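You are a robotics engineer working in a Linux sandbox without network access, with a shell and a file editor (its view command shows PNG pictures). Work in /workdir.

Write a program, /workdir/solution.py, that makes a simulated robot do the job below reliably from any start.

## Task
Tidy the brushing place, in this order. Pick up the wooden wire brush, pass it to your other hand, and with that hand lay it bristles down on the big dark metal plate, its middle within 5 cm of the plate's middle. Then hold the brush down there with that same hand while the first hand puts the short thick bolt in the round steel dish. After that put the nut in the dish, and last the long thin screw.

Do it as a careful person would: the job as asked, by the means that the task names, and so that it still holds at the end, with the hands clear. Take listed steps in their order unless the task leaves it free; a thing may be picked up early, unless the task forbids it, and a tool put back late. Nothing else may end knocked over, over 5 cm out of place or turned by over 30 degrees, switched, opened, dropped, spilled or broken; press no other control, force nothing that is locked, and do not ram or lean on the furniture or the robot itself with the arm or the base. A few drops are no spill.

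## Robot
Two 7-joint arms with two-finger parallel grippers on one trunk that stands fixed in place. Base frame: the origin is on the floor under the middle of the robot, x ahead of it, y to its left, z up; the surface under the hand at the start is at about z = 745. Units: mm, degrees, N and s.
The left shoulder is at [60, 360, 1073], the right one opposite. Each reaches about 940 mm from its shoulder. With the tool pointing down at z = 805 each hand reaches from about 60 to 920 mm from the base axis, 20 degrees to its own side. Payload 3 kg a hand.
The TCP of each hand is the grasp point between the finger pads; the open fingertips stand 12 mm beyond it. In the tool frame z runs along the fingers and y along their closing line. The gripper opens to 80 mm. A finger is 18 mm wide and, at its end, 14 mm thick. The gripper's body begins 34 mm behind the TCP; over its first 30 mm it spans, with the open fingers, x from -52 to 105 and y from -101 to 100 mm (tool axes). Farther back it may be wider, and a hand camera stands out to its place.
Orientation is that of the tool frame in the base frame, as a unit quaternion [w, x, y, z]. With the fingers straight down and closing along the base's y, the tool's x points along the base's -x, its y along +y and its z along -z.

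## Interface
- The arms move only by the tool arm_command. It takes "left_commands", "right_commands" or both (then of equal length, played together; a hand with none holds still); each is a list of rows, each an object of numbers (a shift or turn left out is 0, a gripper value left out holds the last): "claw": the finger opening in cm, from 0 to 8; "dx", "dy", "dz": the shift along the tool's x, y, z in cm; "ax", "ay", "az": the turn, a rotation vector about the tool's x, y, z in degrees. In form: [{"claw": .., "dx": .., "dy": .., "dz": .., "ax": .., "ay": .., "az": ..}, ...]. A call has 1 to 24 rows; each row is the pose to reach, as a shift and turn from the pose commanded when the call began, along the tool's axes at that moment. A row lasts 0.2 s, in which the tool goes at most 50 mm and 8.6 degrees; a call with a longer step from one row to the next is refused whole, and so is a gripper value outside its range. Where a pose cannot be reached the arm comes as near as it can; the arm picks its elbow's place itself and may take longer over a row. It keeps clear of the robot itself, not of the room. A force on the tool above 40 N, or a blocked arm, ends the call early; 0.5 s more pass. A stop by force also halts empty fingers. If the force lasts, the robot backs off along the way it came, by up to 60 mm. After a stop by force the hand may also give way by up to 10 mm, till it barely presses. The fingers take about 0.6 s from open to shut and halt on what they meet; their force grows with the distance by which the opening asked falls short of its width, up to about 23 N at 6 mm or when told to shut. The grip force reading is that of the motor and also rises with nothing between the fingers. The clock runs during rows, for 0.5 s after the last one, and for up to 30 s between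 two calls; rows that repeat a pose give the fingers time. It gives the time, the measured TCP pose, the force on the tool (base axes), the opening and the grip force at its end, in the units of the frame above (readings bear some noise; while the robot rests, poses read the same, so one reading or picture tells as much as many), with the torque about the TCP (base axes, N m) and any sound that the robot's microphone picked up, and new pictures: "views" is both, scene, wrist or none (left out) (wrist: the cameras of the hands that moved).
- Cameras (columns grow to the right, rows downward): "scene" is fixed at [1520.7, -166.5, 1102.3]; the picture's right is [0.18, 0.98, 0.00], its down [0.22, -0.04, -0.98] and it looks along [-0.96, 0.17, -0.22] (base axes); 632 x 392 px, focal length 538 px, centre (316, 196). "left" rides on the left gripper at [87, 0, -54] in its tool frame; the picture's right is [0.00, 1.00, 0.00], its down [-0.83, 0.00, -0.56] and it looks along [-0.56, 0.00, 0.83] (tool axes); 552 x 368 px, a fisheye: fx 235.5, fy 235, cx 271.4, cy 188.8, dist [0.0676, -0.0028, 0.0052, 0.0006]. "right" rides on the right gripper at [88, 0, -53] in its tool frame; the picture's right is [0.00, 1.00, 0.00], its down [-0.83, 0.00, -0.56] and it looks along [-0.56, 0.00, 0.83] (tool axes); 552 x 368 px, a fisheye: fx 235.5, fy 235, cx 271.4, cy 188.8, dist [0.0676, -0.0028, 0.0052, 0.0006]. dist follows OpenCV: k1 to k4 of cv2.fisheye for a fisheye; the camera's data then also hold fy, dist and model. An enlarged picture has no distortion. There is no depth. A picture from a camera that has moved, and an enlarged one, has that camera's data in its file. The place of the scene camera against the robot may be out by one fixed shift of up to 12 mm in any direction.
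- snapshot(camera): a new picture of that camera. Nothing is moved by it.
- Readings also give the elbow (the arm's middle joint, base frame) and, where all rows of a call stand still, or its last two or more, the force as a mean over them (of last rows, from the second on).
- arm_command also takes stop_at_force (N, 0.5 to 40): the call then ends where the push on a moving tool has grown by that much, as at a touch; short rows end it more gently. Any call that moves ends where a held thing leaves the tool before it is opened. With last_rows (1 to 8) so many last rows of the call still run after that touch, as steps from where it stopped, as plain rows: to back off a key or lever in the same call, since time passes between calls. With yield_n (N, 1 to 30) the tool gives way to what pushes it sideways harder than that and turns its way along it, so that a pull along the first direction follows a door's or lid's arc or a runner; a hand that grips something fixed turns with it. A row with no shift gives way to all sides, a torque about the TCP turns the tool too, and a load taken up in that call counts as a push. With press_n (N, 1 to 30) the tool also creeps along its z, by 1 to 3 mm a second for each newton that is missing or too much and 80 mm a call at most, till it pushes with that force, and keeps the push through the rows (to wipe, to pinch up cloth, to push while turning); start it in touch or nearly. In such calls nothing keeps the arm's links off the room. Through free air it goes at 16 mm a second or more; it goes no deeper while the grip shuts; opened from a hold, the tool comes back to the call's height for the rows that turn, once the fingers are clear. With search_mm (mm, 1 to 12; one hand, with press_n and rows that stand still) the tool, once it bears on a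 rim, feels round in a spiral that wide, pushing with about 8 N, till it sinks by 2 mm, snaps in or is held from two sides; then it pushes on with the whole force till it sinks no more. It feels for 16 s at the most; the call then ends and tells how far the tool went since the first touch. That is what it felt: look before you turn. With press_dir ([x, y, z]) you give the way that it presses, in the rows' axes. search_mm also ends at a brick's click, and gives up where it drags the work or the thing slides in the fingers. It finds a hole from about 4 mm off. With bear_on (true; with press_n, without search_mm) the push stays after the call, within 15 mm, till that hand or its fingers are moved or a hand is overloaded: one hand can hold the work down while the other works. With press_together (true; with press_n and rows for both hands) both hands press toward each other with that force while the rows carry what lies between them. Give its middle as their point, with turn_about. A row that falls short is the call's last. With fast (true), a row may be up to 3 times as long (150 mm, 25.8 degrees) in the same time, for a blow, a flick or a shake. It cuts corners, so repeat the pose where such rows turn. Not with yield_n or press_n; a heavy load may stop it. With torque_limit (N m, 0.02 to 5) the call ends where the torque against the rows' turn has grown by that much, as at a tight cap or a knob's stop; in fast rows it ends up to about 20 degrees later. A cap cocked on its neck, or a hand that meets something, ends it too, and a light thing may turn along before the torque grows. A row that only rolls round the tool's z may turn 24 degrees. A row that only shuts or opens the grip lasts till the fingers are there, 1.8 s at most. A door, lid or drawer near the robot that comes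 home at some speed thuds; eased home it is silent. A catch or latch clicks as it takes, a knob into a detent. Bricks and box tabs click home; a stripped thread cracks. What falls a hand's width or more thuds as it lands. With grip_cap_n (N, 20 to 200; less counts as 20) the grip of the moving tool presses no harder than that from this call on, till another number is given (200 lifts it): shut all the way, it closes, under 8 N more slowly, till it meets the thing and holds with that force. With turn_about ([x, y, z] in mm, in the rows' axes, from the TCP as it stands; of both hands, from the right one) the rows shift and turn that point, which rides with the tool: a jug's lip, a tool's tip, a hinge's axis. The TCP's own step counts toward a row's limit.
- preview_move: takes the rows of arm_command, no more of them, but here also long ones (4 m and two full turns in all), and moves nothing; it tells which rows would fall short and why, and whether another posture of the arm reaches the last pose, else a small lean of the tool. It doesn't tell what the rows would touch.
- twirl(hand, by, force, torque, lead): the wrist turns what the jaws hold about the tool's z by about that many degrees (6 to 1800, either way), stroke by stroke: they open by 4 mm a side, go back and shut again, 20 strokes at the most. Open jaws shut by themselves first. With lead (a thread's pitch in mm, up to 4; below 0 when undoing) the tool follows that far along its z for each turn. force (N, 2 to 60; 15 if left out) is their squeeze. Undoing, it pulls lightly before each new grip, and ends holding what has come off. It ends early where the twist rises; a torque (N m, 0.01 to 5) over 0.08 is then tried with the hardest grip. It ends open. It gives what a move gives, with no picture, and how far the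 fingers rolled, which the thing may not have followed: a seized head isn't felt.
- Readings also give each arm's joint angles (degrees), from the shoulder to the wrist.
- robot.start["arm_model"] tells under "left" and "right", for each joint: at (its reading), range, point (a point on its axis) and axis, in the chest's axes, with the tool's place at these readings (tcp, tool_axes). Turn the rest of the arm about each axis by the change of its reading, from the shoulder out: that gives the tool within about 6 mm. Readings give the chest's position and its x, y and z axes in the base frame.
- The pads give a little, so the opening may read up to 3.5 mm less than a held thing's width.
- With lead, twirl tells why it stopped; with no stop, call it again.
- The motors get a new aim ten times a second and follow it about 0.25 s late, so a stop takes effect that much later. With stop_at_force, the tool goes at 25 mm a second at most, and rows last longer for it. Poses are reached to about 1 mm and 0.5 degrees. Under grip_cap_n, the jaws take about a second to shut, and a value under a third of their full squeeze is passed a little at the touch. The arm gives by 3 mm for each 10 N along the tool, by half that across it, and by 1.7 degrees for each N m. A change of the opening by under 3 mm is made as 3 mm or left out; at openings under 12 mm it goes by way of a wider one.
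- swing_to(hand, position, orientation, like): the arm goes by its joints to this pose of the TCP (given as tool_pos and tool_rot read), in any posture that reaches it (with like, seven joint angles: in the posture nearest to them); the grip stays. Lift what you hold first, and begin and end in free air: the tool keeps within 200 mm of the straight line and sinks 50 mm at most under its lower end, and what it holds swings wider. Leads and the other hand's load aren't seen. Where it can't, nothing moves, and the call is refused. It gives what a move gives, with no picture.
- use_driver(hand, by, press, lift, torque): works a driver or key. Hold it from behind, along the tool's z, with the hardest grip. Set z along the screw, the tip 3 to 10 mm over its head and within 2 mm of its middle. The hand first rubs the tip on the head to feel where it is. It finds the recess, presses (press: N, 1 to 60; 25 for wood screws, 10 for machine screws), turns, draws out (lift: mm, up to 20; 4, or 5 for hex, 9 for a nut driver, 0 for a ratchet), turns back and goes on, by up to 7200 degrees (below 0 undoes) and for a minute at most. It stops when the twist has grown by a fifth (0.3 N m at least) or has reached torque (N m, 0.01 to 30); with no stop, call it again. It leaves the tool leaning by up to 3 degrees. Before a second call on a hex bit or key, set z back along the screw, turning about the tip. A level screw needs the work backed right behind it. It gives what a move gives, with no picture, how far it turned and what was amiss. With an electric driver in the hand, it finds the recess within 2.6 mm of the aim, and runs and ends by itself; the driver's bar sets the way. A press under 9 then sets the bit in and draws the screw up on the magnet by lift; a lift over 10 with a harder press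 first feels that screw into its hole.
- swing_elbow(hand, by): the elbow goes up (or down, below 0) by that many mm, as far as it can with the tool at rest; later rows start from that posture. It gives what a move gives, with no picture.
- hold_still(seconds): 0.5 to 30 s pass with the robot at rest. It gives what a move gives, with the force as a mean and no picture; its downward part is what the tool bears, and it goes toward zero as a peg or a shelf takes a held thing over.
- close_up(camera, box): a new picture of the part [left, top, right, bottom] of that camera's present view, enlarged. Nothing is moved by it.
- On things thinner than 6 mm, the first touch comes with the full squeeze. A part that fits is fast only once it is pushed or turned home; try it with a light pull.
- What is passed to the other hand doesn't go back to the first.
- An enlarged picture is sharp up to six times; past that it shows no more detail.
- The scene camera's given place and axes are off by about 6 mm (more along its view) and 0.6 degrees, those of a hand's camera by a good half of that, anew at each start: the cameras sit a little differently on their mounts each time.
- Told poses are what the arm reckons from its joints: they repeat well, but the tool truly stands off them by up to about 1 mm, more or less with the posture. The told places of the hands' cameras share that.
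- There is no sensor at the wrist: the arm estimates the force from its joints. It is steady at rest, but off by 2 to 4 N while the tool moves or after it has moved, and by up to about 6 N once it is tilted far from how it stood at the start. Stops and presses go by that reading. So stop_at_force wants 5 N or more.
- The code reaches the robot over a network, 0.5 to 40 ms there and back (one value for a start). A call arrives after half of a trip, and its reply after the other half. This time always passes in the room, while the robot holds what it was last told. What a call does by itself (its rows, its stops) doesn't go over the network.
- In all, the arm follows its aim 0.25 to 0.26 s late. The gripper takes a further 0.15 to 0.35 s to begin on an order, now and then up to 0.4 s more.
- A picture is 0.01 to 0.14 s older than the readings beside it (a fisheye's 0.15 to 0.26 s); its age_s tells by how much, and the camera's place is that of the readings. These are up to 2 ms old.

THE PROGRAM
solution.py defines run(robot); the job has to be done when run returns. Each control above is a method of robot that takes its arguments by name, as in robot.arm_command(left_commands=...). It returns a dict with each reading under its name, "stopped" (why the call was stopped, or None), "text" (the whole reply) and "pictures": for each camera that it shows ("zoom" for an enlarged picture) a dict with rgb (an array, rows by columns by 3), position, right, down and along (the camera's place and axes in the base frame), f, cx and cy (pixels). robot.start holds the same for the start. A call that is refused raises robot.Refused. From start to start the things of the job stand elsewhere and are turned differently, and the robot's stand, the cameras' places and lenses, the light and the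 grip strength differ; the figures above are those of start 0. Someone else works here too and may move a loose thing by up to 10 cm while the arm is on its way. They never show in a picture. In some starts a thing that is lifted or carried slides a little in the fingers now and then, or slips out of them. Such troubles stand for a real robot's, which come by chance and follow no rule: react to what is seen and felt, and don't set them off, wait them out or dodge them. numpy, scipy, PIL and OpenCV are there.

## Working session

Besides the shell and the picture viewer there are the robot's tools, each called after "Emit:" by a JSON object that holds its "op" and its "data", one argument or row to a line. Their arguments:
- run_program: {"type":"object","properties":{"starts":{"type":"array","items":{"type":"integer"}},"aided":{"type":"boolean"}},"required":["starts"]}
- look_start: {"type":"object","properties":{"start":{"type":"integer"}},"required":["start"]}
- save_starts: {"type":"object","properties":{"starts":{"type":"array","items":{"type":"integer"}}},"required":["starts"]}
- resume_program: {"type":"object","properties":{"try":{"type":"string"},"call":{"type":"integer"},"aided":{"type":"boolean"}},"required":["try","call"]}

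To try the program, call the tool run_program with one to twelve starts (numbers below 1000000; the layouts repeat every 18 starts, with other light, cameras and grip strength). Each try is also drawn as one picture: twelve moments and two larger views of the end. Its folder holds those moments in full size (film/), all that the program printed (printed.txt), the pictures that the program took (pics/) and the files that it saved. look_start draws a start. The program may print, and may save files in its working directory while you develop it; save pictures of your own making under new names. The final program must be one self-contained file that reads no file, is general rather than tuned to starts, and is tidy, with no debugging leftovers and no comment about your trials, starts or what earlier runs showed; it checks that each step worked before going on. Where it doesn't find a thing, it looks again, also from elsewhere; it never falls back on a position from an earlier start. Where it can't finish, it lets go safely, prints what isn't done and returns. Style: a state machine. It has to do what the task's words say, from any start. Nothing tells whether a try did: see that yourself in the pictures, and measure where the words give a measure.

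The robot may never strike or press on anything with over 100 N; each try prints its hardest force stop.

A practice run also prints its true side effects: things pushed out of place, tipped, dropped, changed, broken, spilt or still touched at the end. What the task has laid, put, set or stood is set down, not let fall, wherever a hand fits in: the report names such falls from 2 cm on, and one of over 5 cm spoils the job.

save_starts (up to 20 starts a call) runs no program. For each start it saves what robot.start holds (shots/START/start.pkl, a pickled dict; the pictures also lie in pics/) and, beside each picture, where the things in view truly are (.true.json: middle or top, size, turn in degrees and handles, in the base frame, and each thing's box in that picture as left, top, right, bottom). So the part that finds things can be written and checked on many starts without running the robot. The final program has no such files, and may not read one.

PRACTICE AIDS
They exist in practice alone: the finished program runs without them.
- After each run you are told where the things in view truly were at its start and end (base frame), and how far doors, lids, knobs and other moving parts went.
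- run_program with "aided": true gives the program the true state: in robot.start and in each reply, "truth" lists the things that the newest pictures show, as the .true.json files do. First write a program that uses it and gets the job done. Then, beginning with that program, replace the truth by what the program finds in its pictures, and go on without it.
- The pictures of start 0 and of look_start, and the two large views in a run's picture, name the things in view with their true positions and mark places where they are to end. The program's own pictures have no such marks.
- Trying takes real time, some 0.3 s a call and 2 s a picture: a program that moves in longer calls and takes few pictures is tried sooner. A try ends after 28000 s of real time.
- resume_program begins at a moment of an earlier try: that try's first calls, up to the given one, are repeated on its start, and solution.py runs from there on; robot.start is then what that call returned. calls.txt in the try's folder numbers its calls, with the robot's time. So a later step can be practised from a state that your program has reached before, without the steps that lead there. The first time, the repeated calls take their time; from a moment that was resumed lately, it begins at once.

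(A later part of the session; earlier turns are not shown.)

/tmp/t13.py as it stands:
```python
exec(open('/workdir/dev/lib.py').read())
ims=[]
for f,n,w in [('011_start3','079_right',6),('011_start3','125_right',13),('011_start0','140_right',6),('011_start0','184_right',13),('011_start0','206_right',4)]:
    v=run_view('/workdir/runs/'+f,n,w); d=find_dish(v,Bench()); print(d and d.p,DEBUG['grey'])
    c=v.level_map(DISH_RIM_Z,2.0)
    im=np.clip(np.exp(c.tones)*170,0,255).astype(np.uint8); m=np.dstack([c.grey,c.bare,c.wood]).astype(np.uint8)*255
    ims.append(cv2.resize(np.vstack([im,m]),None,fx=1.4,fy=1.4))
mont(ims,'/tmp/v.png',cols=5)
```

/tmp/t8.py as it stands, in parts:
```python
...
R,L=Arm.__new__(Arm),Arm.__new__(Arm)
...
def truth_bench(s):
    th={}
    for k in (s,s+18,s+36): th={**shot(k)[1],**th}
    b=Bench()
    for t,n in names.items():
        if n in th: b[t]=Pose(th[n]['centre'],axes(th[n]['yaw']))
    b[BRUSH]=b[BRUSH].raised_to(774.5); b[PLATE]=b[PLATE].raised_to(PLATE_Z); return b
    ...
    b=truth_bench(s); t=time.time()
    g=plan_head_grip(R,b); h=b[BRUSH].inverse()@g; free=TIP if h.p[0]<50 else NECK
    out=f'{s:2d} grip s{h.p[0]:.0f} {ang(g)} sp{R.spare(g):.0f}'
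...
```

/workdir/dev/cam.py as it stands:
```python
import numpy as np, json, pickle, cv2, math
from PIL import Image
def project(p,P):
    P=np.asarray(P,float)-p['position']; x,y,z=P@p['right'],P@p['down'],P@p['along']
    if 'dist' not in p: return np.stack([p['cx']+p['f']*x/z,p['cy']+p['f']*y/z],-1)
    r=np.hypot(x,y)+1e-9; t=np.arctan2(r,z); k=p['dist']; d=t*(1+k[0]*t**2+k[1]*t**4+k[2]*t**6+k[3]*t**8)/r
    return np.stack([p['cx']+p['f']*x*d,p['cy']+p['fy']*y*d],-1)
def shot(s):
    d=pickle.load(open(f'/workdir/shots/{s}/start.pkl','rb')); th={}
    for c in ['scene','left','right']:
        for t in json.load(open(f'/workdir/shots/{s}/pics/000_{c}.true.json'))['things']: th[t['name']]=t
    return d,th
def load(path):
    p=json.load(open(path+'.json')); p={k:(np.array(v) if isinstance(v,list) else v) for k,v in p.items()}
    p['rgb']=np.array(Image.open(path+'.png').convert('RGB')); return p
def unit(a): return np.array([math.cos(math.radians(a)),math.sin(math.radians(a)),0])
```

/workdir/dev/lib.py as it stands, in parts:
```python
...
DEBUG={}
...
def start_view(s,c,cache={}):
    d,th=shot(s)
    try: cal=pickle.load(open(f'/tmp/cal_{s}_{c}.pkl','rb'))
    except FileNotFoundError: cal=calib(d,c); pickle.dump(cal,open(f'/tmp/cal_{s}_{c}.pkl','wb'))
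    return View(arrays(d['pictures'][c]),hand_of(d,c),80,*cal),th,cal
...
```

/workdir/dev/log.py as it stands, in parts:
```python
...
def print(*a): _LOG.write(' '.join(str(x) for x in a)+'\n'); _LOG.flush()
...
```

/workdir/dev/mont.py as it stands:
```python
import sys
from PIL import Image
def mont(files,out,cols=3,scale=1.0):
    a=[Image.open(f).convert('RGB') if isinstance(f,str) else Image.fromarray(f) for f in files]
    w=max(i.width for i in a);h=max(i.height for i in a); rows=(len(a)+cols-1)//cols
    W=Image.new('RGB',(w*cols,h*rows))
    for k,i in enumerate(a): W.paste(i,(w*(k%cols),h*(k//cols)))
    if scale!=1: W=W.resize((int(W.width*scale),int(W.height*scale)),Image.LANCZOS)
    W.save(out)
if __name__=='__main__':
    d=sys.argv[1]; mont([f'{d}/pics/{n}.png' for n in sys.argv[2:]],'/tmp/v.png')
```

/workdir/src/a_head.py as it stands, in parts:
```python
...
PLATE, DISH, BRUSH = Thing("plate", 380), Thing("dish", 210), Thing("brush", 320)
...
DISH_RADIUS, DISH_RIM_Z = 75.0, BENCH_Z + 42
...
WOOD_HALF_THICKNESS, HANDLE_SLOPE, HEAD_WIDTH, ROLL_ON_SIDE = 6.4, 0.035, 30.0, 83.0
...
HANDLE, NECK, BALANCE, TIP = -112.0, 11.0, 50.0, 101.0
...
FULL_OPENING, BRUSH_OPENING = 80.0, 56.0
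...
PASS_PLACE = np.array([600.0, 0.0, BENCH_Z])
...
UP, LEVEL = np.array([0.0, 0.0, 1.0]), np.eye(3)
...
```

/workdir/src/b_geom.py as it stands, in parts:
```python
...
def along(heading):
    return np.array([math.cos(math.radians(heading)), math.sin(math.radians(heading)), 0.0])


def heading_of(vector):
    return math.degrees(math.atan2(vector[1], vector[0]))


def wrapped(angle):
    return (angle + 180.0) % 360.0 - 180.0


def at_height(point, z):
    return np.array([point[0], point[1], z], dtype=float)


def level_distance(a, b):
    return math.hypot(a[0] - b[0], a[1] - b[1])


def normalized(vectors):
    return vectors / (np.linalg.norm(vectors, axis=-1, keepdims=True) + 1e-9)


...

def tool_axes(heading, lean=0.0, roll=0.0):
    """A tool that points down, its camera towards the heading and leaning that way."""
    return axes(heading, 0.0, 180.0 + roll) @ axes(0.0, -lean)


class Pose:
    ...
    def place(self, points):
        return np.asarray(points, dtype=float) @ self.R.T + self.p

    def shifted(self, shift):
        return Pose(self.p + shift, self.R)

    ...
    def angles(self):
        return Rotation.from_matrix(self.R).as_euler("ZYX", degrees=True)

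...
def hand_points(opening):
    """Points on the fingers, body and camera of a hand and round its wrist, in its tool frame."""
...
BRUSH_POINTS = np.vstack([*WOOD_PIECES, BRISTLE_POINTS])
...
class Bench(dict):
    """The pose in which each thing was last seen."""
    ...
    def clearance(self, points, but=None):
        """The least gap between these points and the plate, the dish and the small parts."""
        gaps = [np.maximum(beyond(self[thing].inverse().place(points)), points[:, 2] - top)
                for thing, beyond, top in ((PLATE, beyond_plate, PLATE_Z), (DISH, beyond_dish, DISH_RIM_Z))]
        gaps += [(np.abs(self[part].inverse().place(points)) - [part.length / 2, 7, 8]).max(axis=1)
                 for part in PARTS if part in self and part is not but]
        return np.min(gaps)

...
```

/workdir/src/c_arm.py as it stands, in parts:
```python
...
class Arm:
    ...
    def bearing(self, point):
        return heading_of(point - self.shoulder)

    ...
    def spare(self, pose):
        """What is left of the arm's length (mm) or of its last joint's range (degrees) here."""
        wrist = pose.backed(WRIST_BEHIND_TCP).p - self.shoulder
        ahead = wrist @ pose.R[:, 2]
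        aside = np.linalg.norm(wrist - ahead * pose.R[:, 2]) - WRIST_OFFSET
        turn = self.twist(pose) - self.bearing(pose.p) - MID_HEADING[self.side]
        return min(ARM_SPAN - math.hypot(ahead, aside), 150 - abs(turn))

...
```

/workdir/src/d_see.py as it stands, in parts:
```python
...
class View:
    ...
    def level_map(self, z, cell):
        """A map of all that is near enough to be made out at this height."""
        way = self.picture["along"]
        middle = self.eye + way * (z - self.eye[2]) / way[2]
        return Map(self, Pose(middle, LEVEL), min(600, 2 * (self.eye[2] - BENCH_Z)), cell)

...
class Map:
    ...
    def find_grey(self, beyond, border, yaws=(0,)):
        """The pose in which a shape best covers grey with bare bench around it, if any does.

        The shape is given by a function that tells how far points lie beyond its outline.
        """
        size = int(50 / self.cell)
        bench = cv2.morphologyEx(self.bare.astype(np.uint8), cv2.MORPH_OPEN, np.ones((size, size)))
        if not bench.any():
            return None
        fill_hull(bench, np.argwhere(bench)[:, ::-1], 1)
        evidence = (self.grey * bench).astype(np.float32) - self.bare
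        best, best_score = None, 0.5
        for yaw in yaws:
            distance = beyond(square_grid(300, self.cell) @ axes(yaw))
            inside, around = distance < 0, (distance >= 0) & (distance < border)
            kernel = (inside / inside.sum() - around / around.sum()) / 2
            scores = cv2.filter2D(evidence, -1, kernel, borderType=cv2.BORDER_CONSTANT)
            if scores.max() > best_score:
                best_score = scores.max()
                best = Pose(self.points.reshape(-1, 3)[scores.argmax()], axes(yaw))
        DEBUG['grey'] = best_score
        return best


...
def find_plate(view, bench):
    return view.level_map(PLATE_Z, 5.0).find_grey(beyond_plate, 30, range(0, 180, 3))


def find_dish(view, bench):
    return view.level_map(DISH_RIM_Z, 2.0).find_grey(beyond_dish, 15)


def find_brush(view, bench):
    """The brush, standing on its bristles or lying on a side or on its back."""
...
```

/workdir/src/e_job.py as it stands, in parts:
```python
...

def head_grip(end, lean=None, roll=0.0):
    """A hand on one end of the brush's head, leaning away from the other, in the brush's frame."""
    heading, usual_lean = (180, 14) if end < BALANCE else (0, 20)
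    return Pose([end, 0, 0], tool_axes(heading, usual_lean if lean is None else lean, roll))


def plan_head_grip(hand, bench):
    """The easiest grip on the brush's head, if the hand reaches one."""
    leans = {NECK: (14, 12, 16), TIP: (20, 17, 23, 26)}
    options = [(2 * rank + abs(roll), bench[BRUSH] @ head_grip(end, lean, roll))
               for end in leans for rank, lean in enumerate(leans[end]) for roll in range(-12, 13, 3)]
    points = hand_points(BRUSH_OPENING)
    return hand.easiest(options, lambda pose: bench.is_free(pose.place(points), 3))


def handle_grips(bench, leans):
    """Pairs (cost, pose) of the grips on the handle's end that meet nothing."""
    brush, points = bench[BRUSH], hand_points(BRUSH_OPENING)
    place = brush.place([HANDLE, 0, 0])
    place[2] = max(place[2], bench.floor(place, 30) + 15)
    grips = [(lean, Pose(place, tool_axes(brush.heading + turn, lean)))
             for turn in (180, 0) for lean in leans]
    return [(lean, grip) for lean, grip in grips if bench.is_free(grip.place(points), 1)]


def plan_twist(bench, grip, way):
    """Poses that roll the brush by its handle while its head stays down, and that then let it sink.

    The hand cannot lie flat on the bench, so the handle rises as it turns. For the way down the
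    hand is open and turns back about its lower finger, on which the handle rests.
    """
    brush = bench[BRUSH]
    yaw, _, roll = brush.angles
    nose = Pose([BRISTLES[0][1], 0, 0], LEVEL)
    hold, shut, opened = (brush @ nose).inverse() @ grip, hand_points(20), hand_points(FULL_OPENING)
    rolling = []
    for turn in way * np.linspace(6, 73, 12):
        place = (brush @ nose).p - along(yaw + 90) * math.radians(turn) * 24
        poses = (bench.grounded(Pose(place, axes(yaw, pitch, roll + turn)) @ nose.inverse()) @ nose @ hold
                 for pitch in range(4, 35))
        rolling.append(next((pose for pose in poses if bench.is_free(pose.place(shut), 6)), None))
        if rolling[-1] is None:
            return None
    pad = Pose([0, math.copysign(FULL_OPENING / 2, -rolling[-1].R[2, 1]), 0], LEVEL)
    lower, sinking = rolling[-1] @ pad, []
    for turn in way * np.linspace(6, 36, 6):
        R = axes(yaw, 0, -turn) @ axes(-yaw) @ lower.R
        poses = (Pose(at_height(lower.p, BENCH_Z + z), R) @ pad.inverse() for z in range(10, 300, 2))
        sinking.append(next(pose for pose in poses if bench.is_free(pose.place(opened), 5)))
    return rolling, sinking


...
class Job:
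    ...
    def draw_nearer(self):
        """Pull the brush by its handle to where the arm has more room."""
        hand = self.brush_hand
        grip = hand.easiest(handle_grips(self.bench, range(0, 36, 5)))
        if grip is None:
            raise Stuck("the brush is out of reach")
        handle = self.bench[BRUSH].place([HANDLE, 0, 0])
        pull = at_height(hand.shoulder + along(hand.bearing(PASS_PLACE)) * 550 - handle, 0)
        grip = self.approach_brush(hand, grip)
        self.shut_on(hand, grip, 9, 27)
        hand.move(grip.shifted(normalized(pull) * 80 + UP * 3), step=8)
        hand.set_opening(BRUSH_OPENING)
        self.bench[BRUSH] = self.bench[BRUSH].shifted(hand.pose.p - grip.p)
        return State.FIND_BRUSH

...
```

View /tmp/v.png

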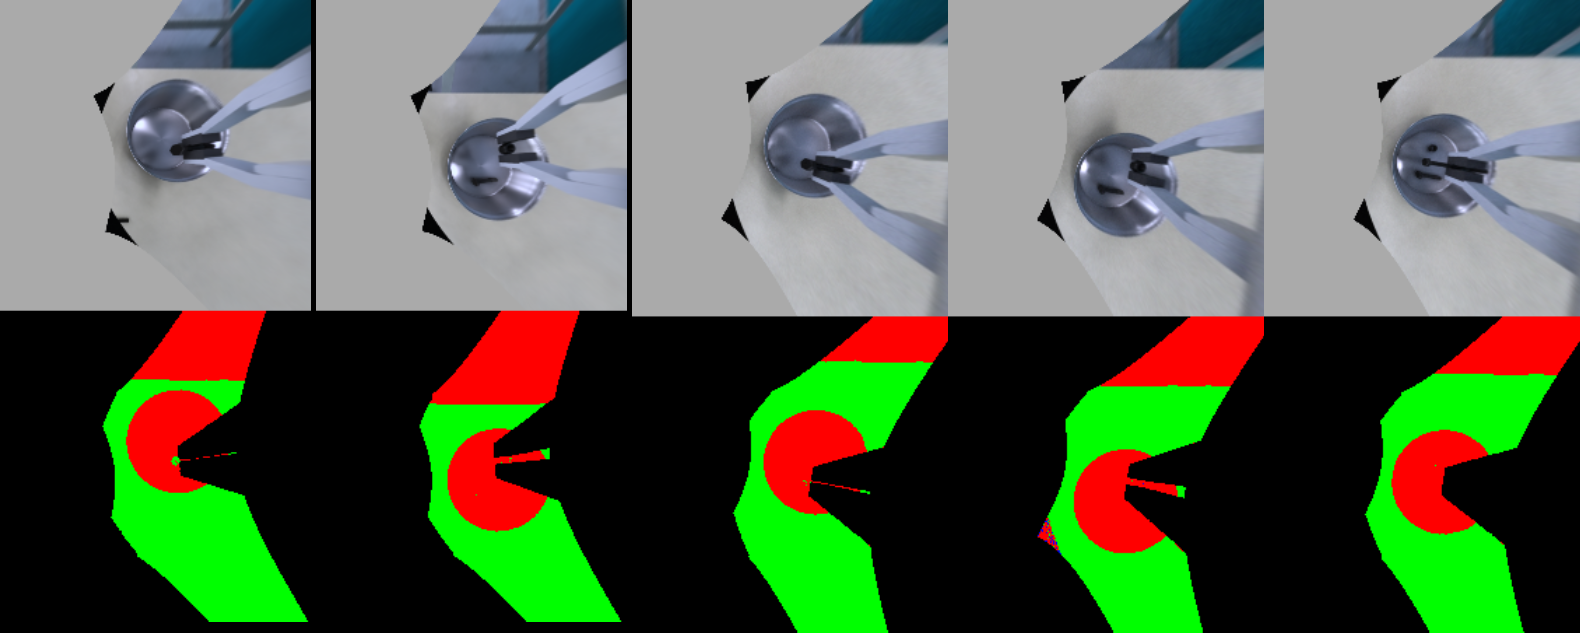

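```bash
cd /workdir && sed -i 's|size = int(50 / self.cell)|size = int(border / self.cell)|' src/d_see.py && python3 /tmp/t13.py && cat > /tmp/t2.py <<'E'
exec(open('/workdir/dev/lib.py').read())
import time
lo,hi=int(sys.argv[1]),int(sys.argv[2])
for s in range(lo,hi):
    out=f'{s:2d} '
    L,th,_=start_view(s,'left'); R,_,_=start_view(s,'right'); b=Bench()
    for nm,v in (('L',L),('R',R)):
        DEBUG['grey']=0; p=find_plate(v,b); T=th['cast plate']
        out+=f"P{nm} {DEBUG['grey']:.2f} "+(f"{level_distance(p.p,T['centre']):3.0f} {(p.heading-T['yaw']+90)%180-90:3.0f}|" if p else '  -   -|')
        if nm=='L' and p: b[PLATE]=p
    for nm,v in (('L',L),('R',R)):
        DEBUG['grey']=0; p=find_dish(v,b); T=th.get('steel parts dish')
        out+=f"D{nm} {DEBUG['grey']:.2f} "+(f"{level_distance(p.p,T['centre']):3.0f}|" if p and T else '  -|')
    for nm,v in (('L',L),('R',R)):
        DEBUG['brush']=(0,[0]); p=find_brush(v,b); T=th['wire brush']
        sc=sorted(DEBUG['brush'][1])[::-1]+[0]
        out+=f"B{nm} {DEBUG['brush'][0]:.2f} {sc[1]/max(sc[0],1):.2f} "+(f"{level_distance(p.p,T['centre']):3.0f} {wrapped(p.heading-T['yaw']):4.1f} r{p.angles[2]:.0f}|" if p else '  -|')
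    print(out,flush=True)
E
export OMP_NUM_THREADS=1; python3 /tmp/t2.py 0 29 > /tmp/o1 & python3 /tmp/t2.py 29 58 > /tmp/o2; wait; cat /tmp/o1 /tmp/o2
```

```text
[ 591.  -408.8  787. ] 0.70785487
[ 590.2 -410.5  787. ] 0.7184839
[ 747.6 -240.2  787. ] 0.7378702
[ 746.4 -240.3  787. ] 0.72207975
[ 747.2 -240.5  787. ] 0.7264181
 0 PL 0.66   2  -1|PR 0.50   -   -|DL 0.97   2|DR 0.96   2|BL 0.94 0.75   1  0.4 r0|BR 0.93 0.81   2  0.3 r0|
 1 PL 0.88  10  -1|PR 0.50   -   -|DL 0.81   7|DR 0.76   7|BL 0.87 0.94   6  0.8 r0|BR 0.92 0.94   4 -0.7 r0|
 2 PL 0.86   2  -1|PR 0.50   -   -|DL 0.50   -|DR 0.93   1|BL 0.92 0.83   2 -0.3 r0|BR 0.94 0.70   2  0.6 r0|
 3 PL 0.66   3  -1|PR 0.50   -   -|DL 0.65   5|DR 0.98   4|BL 0.91 0.75   7 -0.7 r0|BR 0.91 0.79   4  0.2 r0|
 4 PL 0.66   4   0|PR 0.50   -   -|DL 0.88  10|DR 0.94   3|BL 0.91 0.82   6  1.0 r0|BR 0.00 0.00   -|
 5 PL 0.79   6   1|PR 0.50   -   -|DL 0.95   4|DR 0.96   1|BL 0.95 0.70   2 -0.5 r0|BR 0.91 0.92   7  0.0 r0|
 6 PL 0.96   2   1|PR 0.50   -   -|DL 0.54   5|DR 0.93   2|BL 0.90 0.93   2  0.9 r0|BR 0.00 0.00   -|
 7 PL 0.82   4  -1|PR 0.50   -   -|DL 0.84   3|DR 0.96   5|BL 0.94 0.74   1 -0.4 r0|BR 0.90 0.88   3 -0.6 r0|
 8 PL 0.92   7   0|PR 0.50   -   -|DL 0.80   8|DR 0.94   5|BL 0.96 0.71   4  0.8 r0|BR 0.91 0.91   2  0.1 r0|
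 9 PL 0.87   1  -1|PR 0.50   -   -|DL 0.89   8|DR 0.97   3|BL 0.92 0.80   3  0.5 r0|BR 0.91 0.94   1 -0.4 r0|
10 PL 0.88   5  -1|PR 0.50   -   -|DL 0.95  12|DR 0.96   7|BL 0.93 0.71   8 -0.0 r0|BR 0.95 0.96   6 -4.9 r83|
11 PL 0.63   3  -0|PR 0.50   -   -|DL 0.69   2|DR 0.91   2|BL 0.96 0.70   1 -0.1 r0|BR 0.94 0.72   3  0.9 r0|
12 PL 0.96   3   0|PR 0.66  12   0|DL 0.96   5|DR 0.96   6|BL 0.93 0.71   2 -0.2 r0|BR 0.88 0.86   2 -0.6 r0|
13 PL 0.64   5   0|PR 0.50   -   -|DL 0.96   1|DR 0.97   4|BL 0.94 0.72   1 -0.3 r0|BR 0.89 0.87   3  0.0 r0|
14 PL 0.89   6   0|PR 0.50   -   -|DL 0.96   4|DR 0.95   3|BL 0.97 0.73   4 -0.4 r0|BR 0.92 0.90   3  0.9 r0|
15 PL 0.98   5   0|PR 0.58  11   0|DL 0.57   9|DR 0.84   5|BL 0.91 0.78   4 -0.1 r0|BR 0.89 0.90   2 -1.2 r0|
16 PL 0.85   3   0|PR 0.50   -   -|DL 0.94   5|DR 0.91   4|BL 0.95 0.70   1  0.4 r0|BR 0.94 0.72   4  1.2 r0|
17 PL 0.56   6  -2|PR 0.50   -   -|DL 0.96   6|DR 0.68   4|BL 0.95 0.69   3 -0.0 r0|BR 0.89 0.86   3 -0.6 r0|
18 PL 0.83   1  -1|PR 0.50   -   -|DL 0.97   7|DR 0.96   5|BL 0.92 0.80   1  0.3 r0|BR 0.92 0.74   5  0.4 r0|
19 PL 0.50   -   -|PR 0.50   -   -|DL 0.69   7|DR 0.78   7|BL 0.93 0.89   2 -0.2 r0|BR 0.91 0.97  11  0.8 r0|
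20 PL 0.85   7  -1|PR 0.50   -   -|DL 0.50   -|DR 0.95   9|BL 0.93 0.89   5  0.2 r0|BR 0.93 0.69   4  0.2 r0|
21 PL 0.87   3  -1|PR 0.50   -   -|DL 0.50   -|DR 0.96   1|BL 0.00 -1721.00   -|BR 0.89 0.77   3  1.4 r0|
22 PL 0.83   4   0|PR 0.50   -   -|DL 0.94   1|DR 0.94   2|BL 0.88 0.89   1  1.2 r0|BR 0.89 0.89   0  0.5 r0|
23 PL 0.88   1   1|PR 0.50   -   -|DL 0.96   5|DR 0.97   9|BL 0.93 0.78   3  0.3 r0|BR 0.88 0.94   4 -1.4 r0|
24 PL 0.90   3   1|PR 0.50   -   -|DL 0.50   -|DR 0.70   2|BL 0.93 0.88   5 -0.9 r0|BR 0.96 0.69   3 -0.4 r0|
25 PL 0.60   4  -1|PR 0.50   -   -|DL 0.94   3|DR 0.96   6|BL 0.96 0.73   3 -0.0 r0|BR 0.90 0.77   1 -1.7 r0|
26 PL 0.83  11   0|PR 0.50   -   -|DL 0.65   7|DR 0.97   5|BL 0.97 0.70   2 -0.1 r0|BR 0.91 0.88   2 -0.1 r0|
27 PL 0.84   1  -1|PR 0.50   -   -|DL 0.96   5|DR 0.97   5|BL 0.93 0.70   1  0.2 r0|BR 0.90 0.99   3  0.8 r0|
28 PL 0.78   2  -1|PR 0.50   -   -|DL 0.50   -|DR 0.97   3|BL 0.79 0.98  35  4.8 r-83|BR 0.95 1.00  20 -4.3 r83|
29 PL 0.51   3  -0|PR 0.50   -   -|DL 0.72   3|DR 0.95   6|BL 0.97 0.95   2  0.4 r0|BR 0.95 0.73   3  0.3 r0|
30 PL 0.90   3   0|PR 0.73  12   0|DL 0.75   4|DR 0.97   4|BL 0.94 0.68   3  0.3 r0|BR 0.91 0.75   3 -0.0 r0|
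31 PL 0.93   4   0|PR 0.50   -   -|DL 0.95  11|DR 0.96   5|BL 0.74 0.92   4 178.2 r0|BR 0.89 1.00   4 -0.8 r0|
32 PL 0.83   2   0|PR 0.50   -   -|DL 0.91   3|DR 0.96   1|BL 0.96 0.70   3 -0.4 r0|BR 0.89 0.85   4  1.3 r0|
33 PL 0.98   3   0|PR 0.62  13   0|DL 0.71   5|DR 0.96   3|BL 0.92 0.80   4  0.2 r0|BR 0.88 0.84   4 -0.7 r0|
34 PL 0.78   4   0|PR 0.50   -   -|DL 0.70   3|DR 0.94   1|BL 0.94 0.69   2  0.2 r0|BR 0.92 0.78   2  1.0 r0|
35 PL 0.80   2   1|PR 0.50   -   -|DL 0.50   -|DR 0.98   5|BL 0.96 0.70   1  0.1 r0|BR 0.91 0.76   3 -1.1 r0|
36 PL 0.88   5  -1|PR 0.50   -   -|DL 0.96  10|DR 0.97   3|BL 0.92 0.80   4  0.9 r0|BR 0.92 0.76   0 -0.4 r0|
37 PL 0.89   7  -1|PR 0.50   -   -|DL 0.83   4|DR 0.76   6|BL 0.89 0.89   6  0.2 r0|BR 0.90 0.90   7  0.2 r0|
38 PL 0.81   2  -1|PR 0.50   -   -|DL 0.51   8|DR 0.95   6|BL 0.93 0.89   4 -0.0 r0|BR 0.93 0.74   4  0.1 r0|
39 PL 0.94   2  -1|PR 0.50   -   -|DL 0.97   5|DR 0.97   5|BL 0.93 0.79   2 -0.5 r0|BR 0.90 0.71   7  0.9 r0|
40 PL 0.75   5   0|PR 0.50   -   -|DL 0.50   -|DR 0.90   7|BL 0.00 0.80   -|BR 0.89 0.92  10 175.5 r0|
41 PL 0.70   8  -2|PR 0.50   -   -|DL 0.66   7|DR 0.96   7|BL 0.92 0.81   3 -0.9 r0|BR 0.89 0.93   6 -0.9 r0|
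42 PL 0.97   7   1|PR 0.52  19  -2|DL 0.50   -|DR 0.50   -|BL 0.91 0.93   4 -0.3 r0|BR 0.95 0.68   3 -0.7 r0|
43 PL 0.82   3  -1|PR 0.50   -   -|DL 0.93   6|DR 0.94   3|BL 0.94 0.69   2 -0.5 r0|BR 0.91 0.91   1 -0.9 r0|
44 PL 0.97  10   0|PR 0.50   -   -|DL 0.56   2|DR 0.60   3|BL 0.93 0.86   2  0.5 r0|BR 0.92 0.79   2 -0.2 r0|
45 PL 0.67   3  -1|PR 0.50   -   -|DL 0.93   5|DR 0.96   3|BL 0.94 0.73   3  0.3 r0|BR 0.92 0.75   2 -0.7 r0|
46 PL 0.74   5  -1|PR 0.50   -   -|DL 0.50   -|DR 0.95  10|BL 0.72 0.94  53  5.3 r-83|BR 0.95 0.95   9 -6.7 r83|
47 PL 0.60   3  -0|PR 0.50   -   -|DL 0.81   2|DR 0.86   3|BL 0.96 0.97   2 -0.1 r0|BR 0.95 0.73   4  1.1 r0|
48 PL 0.91   5   1|PR 0.52  14  -2|DL 0.50   -|DR 0.97   4|BL 0.94 0.71   2 -0.5 r0|BR 0.90 0.81   0 -1.0 r0|
49 PL 0.91   2   0|PR 0.50   -   -|DL 0.50   -|DR 0.96   3|BL 0.00 -2686.00   -|BR 0.87 0.99   2  0.5 r0|
50 PL 0.83   9   0|PR 0.50   -   -|DL 0.93   9|DR 0.96   8|BL 0.96 0.73   3 -0.2 r0|BR 0.91 0.82   5 -0.4 r0|
51 PL 0.97   2   0|PR 0.55  11   0|DL 0.66   4|DR 0.79   5|BL 0.92 0.78   2  0.2 r0|BR 0.88 0.89   5 -0.7 r0|
52 PL 0.76   3   0|PR 0.50   -   -|DL 0.96   9|DR 0.90   6|BL 0.97 0.71   4 -0.1 r0|BR 0.93 0.80   2  0.6 r0|
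53 PL 0.79   1   1|PR 0.50   -   -|DL 0.96  10|DR 0.76   6|BL 0.95 0.72   5 -0.3 r0|BR 0.92 0.84   2 -0.8 r0|
54 PL 0.67   3  -1|PR 0.50   -   -|DL 0.96   3|DR 0.97   3|BL 0.93 0.73   1  0.2 r0|BR 0.91 0.87   5 -0.3 r0|
55 PL 0.84   4  -1|PR 0.50   -   -|DL 0.53  14|DR 0.91   2|BL 0.90 0.83   6 -0.4 r0|BR 0.92 0.98  15  2.0 r83|
56 PL 0.69   8  -1|PR 0.50   -   -|DL 0.55   5|DR 0.68   6|BL 0.94 0.87   2 -0.3 r0|BR 0.93 0.73   0  0.4 r0|
57 PL 0.61   6  -1|PR 0.50   -   -|DL 0.50   -|DR 0.98   4|BL 0.94 0.81   2 -0.3 r0|BR 0.91 0.80   5 -0.1 r0|
```

```bash
cd /workdir && cat > /tmp/t14.py <<'E'
exec(open('/workdir/dev/lib.py').read())
ims=[]
for s,c in ((42,'right'),(19,'left'),(44,'right')):
    v,th,cal=start_view(s,c); print(cal, th['steel parts dish']['centre'] if 'steel parts dish' in th else None)
    ch=v.level_map(DISH_RIM_Z,2.0)
    m=np.dstack([ch.grey,ch.bare,ch.wood]).astype(np.uint8)*255
    ims+=[v.picture['rgb'],m]
mont(ims[::2]+ims[1::2],'/tmp/v.png',cols=3,scale=.9)
E
python3 /tmp/t14.py
```

```text
(array([-3.2, -3.5,  4.6]), array([5.1, 5.1, 4.9], dtype=float32)) [766.0, -480.0, 766.0]
(array([ 0.2,  3.8, -3.6]), array([5.1, 5.1, 4.9], dtype=float32)) [761.0, -492.0, 766.0]
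(array([-1.1, -2.5,  0.8]), array([5.1, 5.1, 4.9], dtype=float32)) [814.0, -398.0, 766.0]
```

View /tmp/v.png

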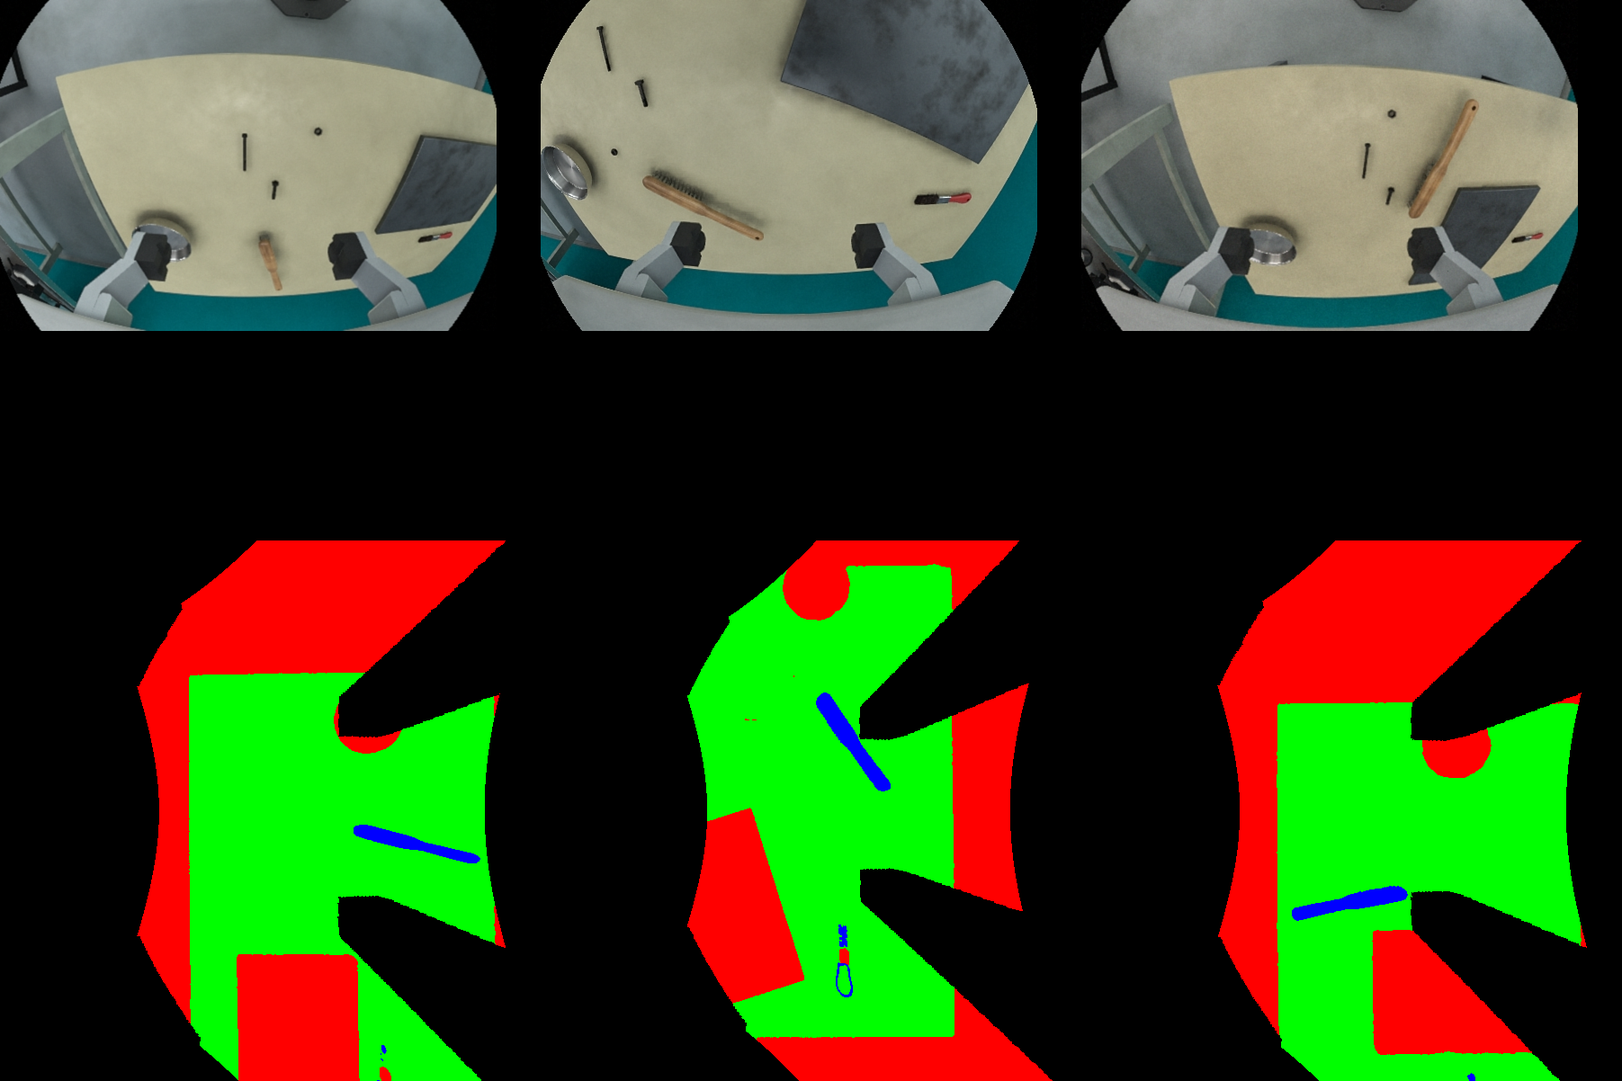

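```bash
cd /workdir && cat > /tmp/t15.py <<'E'
exec(open('/tmp/t8.py').read().split("if __name__")[0])
for s in (4,10):
    b=truth_bench(s); print(s,b[BRUSH].p,b[BRUSH].heading,b[PLATE].p,b[PLATE].heading)
    pts=hand_points(BRUSH_OPENING)
    for end,leans in ((NECK,(12,14,16)),(TIP,(17,20,23,26))):
        for lean in leans:
            print(end,lean,[(roll,round(R.spare(p)),round(min(b.clearance(p.place(pts)),p.place(pts)[:,2].min()-745))) for roll in range(-18,19,6) for p in [b[BRUSH]@head_grip(end,lean,roll)]])
    print([(l,round(R.spare(g))) for l,g in handle_grips(b,range(0,36,5))])
E
python3 /tmp/t15.py
```

```text
4 [845.  -71.  774.5] 4.0 [557. 252. 761.] 21.0
11.0 12 [(-18, -9, 4), (-12, -12, 7), (-6, -16, 12), (0, -20, 16), (6, -26, 12), (12, -32, 7), (18, -39, 4)]
11.0 14 [(-18, -4, 3), (-12, -7, 7), (-6, -11, 11), (0, -15, 16), (6, -20, 11), (12, -26, 7), (18, -33, 3)]
11.0 16 [(-18, 1, 3), (-12, -2, 7), (-6, -6, 11), (0, -10, 15), (6, -15, 11), (12, -21, 7), (18, -28, 3)]
101.0 17 [(-18, -222, 3), (-12, -215, 7), (-6, -209, 11), (0, -203, 15), (6, -199, 11), (12, -194, 7), (18, -191, 3)]
101.0 20 [(-18, -233, 3), (-12, -226, 7), (-6, -220, 11), (0, -215, 15), (6, -210, 11), (12, -206, 7), (18, -202, 3)]
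101.0 23 [(-18, -244, 3), (-12, -238, 7), (-6, -232, 11), (0, -226, 15), (6, -221, 11), (12, -217, 7), (18, -214, 3)]
101.0 26 [(-18, -256, 3), (-12, -249, 6), (-6, -243, 10), (0, -237, 15), (6, -233, 10), (12, -229, 6), (18, -226, 3)]
[(0, 60), (5, 75), (10, 86), (15, 86), (20, 86), (25, 86), (30, 86), (35, 86), (0, 34), (5, 34), (10, 26), (15, 8), (20, -10), (25, -28), (30, -47), (35, -66)]
10 [838.  -39.  774.5] -13.999999999999998 [620. 314. 761.] -59.00000000000001
11.0 12 [(-18, -2, 4), (-12, -10, 7), (-6, -19, 12), (0, -30, 16), (6, -41, 12), (12, -53, 7), (18, -67, 4)]
11.0 14 [(-18, 2, 3), (-12, -6, 7), (-6, -15, 11), (0, -25, 16), (6, -36, 11), (12, -48, 7), (18, -61, 3)]
11.0 16 [(-18, 6, 3), (-12, -2, 7), (-6, -11, 11), (0, -21, 15), (6, -32, 11), (12, -44, 7), (18, -56, 3)]
101.0 17 [(-18, -224, 3), (-12, -211, 7), (-6, -198, 11), (0, -187, 15), (6, -176, 11), (12, -166, 7), (18, -157, 3)]
101.0 20 [(-18, -233, 3), (-12, -220, 7), (-6, -208, 11), (0, -196, 15), (6, -186, 11), (12, -176, 7), (18, -167, 3)]
101.0 23 [(-18, -243, 3), (-12, -230, 7), (-6, -218, 11), (0, -206, 15), (6, -196, 11), (12, -186, 7), (18, -177, 3)]
101.0 26 [(-18, -252, 3), (-12, -240, 6), (-6, -228, 10), (0, -216, 15), (6, -206, 10), (12, -196, 6), (18, -188, 3)]
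[(0, 35), (5, 48), (10, 59), (15, 64), (20, 64), (25, 64), (30, 64), (35, 64), (0, 35), (5, 22), (10, 9), (15, -6), (20, -21), (25, -36), (30, -51), (35, -66)]
```

```bash
cd /workdir && cat > dev/sub.py <<'E'
def sub(f,a,b,n=1):
    s=open(f).read(); assert s.count(a)>=1,(f,a); s=s.replace(a,b) if n==0 else s.replace(a,b,n); open(f,'w').write(s)
A,B,C,D,E,T='src/a_head.py','src/b_geom.py','src/c_arm.py','src/d_see.py','src/e_job.py','dev/tail.py'
E
python3 - <<'X'
exec(open('dev/sub.py').read())
sub(B,'def tool_axes(heading, lean=0.0, roll=0.0):','def tool_axes(heading, lean=0.0):')
sub(B,'180.0 + roll)','180.0)')
sub(E,'def head_grip(end, lean=None, roll=0.0):','def head_grip(end, lean=None):')
sub(E,'else lean, roll))','else lean))')
sub(E,'''    options = [(2 * rank + abs(roll), bench[BRUSH] @ head_grip(end, lean, roll))
               for end in leans for rank, lean in enumerate(leans[end]) for roll in range(-12, 13, 3)]''',
'''    options = [(2 * rank, bench[BRUSH] @ head_grip(end, lean))
               for end in leans for rank, lean in enumerate(leans[end])]''')
sub(E,'''    place = brush.place([HANDLE, 0, 0])
''','''    place = brush.place([HANDLE, 0, -HANDLE * HANDLE_SLOPE])
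''')
sub(E,'''        handle = self.bench[BRUSH].place([HANDLE, 0, 0])
        pull = at_height(hand.shoulder + along(hand.bearing(PASS_PLACE)) * 550 - handle, 0)
''','''        pull = plan_pull(hand, self.bench)
''')
sub(E,'grip.shifted(normalized(pull) * 80 + UP * 3)','grip.shifted(pull + UP * 2)')
sub(E,'''def plan_twist(''','''def plan_pull(hand, bench):
    """A shift of the brush towards the middle of the hand's reach that keeps clear of other things."""
    def room(pull):
        return min(10, *(bench.clearance(points + pull * share) for share in (0.5, 1)))

    points = bench[BRUSH].place(BRUSH_POINTS)
    heading = heading_of(hand.shoulder + along(hand.bearing(PASS_PLACE)) * 550 - bench[BRUSH].p)
    return max((along(heading + turn) * 80 for turn in (0, 25, -25, 50, -50)), key=room)


def plan_twist(''')
sub('/tmp/t8.py',"    g=plan_head_grip(R,b);","    if plan_head_grip(R,b) is None: p=plan_pull(R,b); print('pull',p); b[BRUSH]=b[BRUSH].shifted(p)\n    g=plan_head_grip(R,b);")
X
dev/build.sh dev/tail.py; python3 /tmp/t8.py
```

```text
1238 solution.py
 0 grip s11 [-158   14    0] sp92 | lay101 h90 off0 sp90 press s60 [90  0] sp95 dbolt520 | lay11 h90 off0 sp104 press s60 [90  0] sp109 dbolt402 | [-90   0] | [-145    0] | [-90   0] | dish 0 0 sp90 0.2s
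 1 grip s101 [-124   20    0] sp84 | lay11 h90 off0 sp118 press s60 [90  0] sp124 dbolt424 | lay101 h90 off0 sp105 press s60 [90  0] sp110 dbolt542 | [-90   0] | [-155    0] | [-90   0] | dish 0 0 sp76 0.2s
 2 grip s101 [-168   20    0] sp91 | lay11 h90 off0 sp124 press s60 [90  0] sp129 dbolt340 | lay101 h90 off0 sp110 press s60 [90  0] sp115 dbolt456 | [-90   0] | [-140    0] | [-90   0] | dish 24 20 sp14 0.2s
 3 grip s101 [-171   20    0] sp92 | lay11 h90 off0 sp122 press s60 [90  0] sp127 dbolt336 | lay101 h90 off0 sp109 press s60 [90  0] sp114 dbolt456 | [-90   0] | [-112    0] | [-90   0] | dish 0 0 sp105 0.2s
pull [-79.9   3.9   0. ]
 4 grip s11 [-176   14    0] sp56 | lay101 h90 off0 sp106 press s60 [90  0] sp111 dbolt536 | lay11 h90 off0 sp118 press s60 [90  0] sp124 dbolt417 | [-90   0] | [-127    0] | [-90   0] | dish 0 14 sp19 0.1s
 5 grip s11 [-175   14    0] sp35 | lay101 h90 off0 sp95 press s60 [90  0] sp100 dbolt531 | lay11 h90 off0 sp108 press s60 [90  0] sp113 dbolt412 | [-90   0] | [-134    0] | [-90   0] | dish 0 0 sp39 0.1s
 6 grip s101 [-165   20    0] sp108 | lay11 h90 off0 sp112 press s60 [90  0] sp117 dbolt458 | lay101 h90 off0 sp101 press s60 [90  0] sp105 dbolt578 | [-90   0] | [-136    0] | [-90   0] | dish 0 0 sp73 0.2s
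 7 grip s11 [170  14   0] sp74 | lay101 h90 off0 sp111 press s60 [90  0] sp116 dbolt499 | lay11 h90 off0 sp125 press s60 [90  0] sp130 dbolt382 | [-90   0] | [-161    0] | [-90   0] | dish 6 20 sp21 0.2s
 8 grip s11 [169  14   0] sp63 | lay101 h110 off0 sp32 press s61 [110   6] sp1 dbolt407 | lay11 h150 off10 sp0 press s25 [150  24] sp14 dbolt366 | [-90   0] | [-128    0] | [-90   0] | dish 0 0 sp34 0.2s
 9 grip s11 [180  14   0] sp79 | lay101 h90 off0 sp101 press s60 [90  0] sp105 dbolt531 | lay11 h90 off0 sp113 press s60 [90  0] sp119 dbolt412 | [-90   0] | [-136    0] | [-90   0] | dish 0 0 sp105 0.2s
pull [-79.9  -4.    0. ]
10 grip s11 [166  14   0] sp48 | lay101 h90 off0 sp99 press s60 [90  0] sp104 dbolt546 | lay11 h90 off0 sp111 press s60 [90  0] sp116 dbolt427 | [-90   0] | [-156    0] | [-90   0] | dish 0 0 sp59 0.2s
11 grip s101 [-141   20    0] sp114 | lay11 h90 off0 sp115 press s60 [90  0] sp122 dbolt459 | lay101 h90 off0 sp101 press s60 [90  0] sp106 dbolt578 | [-90   0] | [-147    0] | [-90   0] | dish 0 7 sp23 0.2s
12 grip s11 [180  14   0] sp77 | lay101 h90 off0 sp116 press s60 [90  0] sp120 dbolt381 | lay11 h90 off0 sp126 press s60 [90  0] sp131 dbolt263 | [-90   0] | [-146    0] | [-90   0] | dish 0 0 sp69 0.2s
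13 grip s101 [174  20   0] sp71 | lay11 h90 off0 sp105 press s60 [90  0] sp111 dbolt432 | lay101 h90 off0 sp93 press s60 [90  0] sp97 dbolt551 | [-90   0] | [-168    0] | [-90   0] | dish 0 0 sp42 0.2s
14 grip s101 [166  20   0] sp59 | lay11 h90 off0 sp112 press s60 [90  0] sp117 dbolt412 | lay101 h90 off0 sp101 press s60 [90  0] sp105 dbolt531 | [-90   0] | [-161    0] | [-90   0] | dish 0 0 sp105 0.2s
15 grip s11 [180  14   0] sp77 | lay101 h90 off0 sp105 press s60 [90  0] sp108 dbolt443 | lay11 h90 off0 sp115 press s60 [90  0] sp120 dbolt323 | [-90   0] | [-131    0] | [-90   0] | dish 0 14 sp18 0.2s
16 grip s101 [-159   20    0] sp98 | lay11 h90 off0 sp122 press s60 [90  0] sp127 dbolt354 | lay101 h90 off0 sp112 press s60 [90  0] sp116 dbolt474 | [-90   0] | [-139    0] | [-90   0] | dish 3 0 sp19 0.2s
17 grip s11 [179  14   0] sp77 | lay101 h90 off0 sp111 press s60 [90  0] sp116 dbolt509 | lay11 h90 off0 sp124 press s60 [90  0] sp130 dbolt393 | [-90   0] | [-166    0] | [-90   0] | dish 0 0 sp37 0.2s
```

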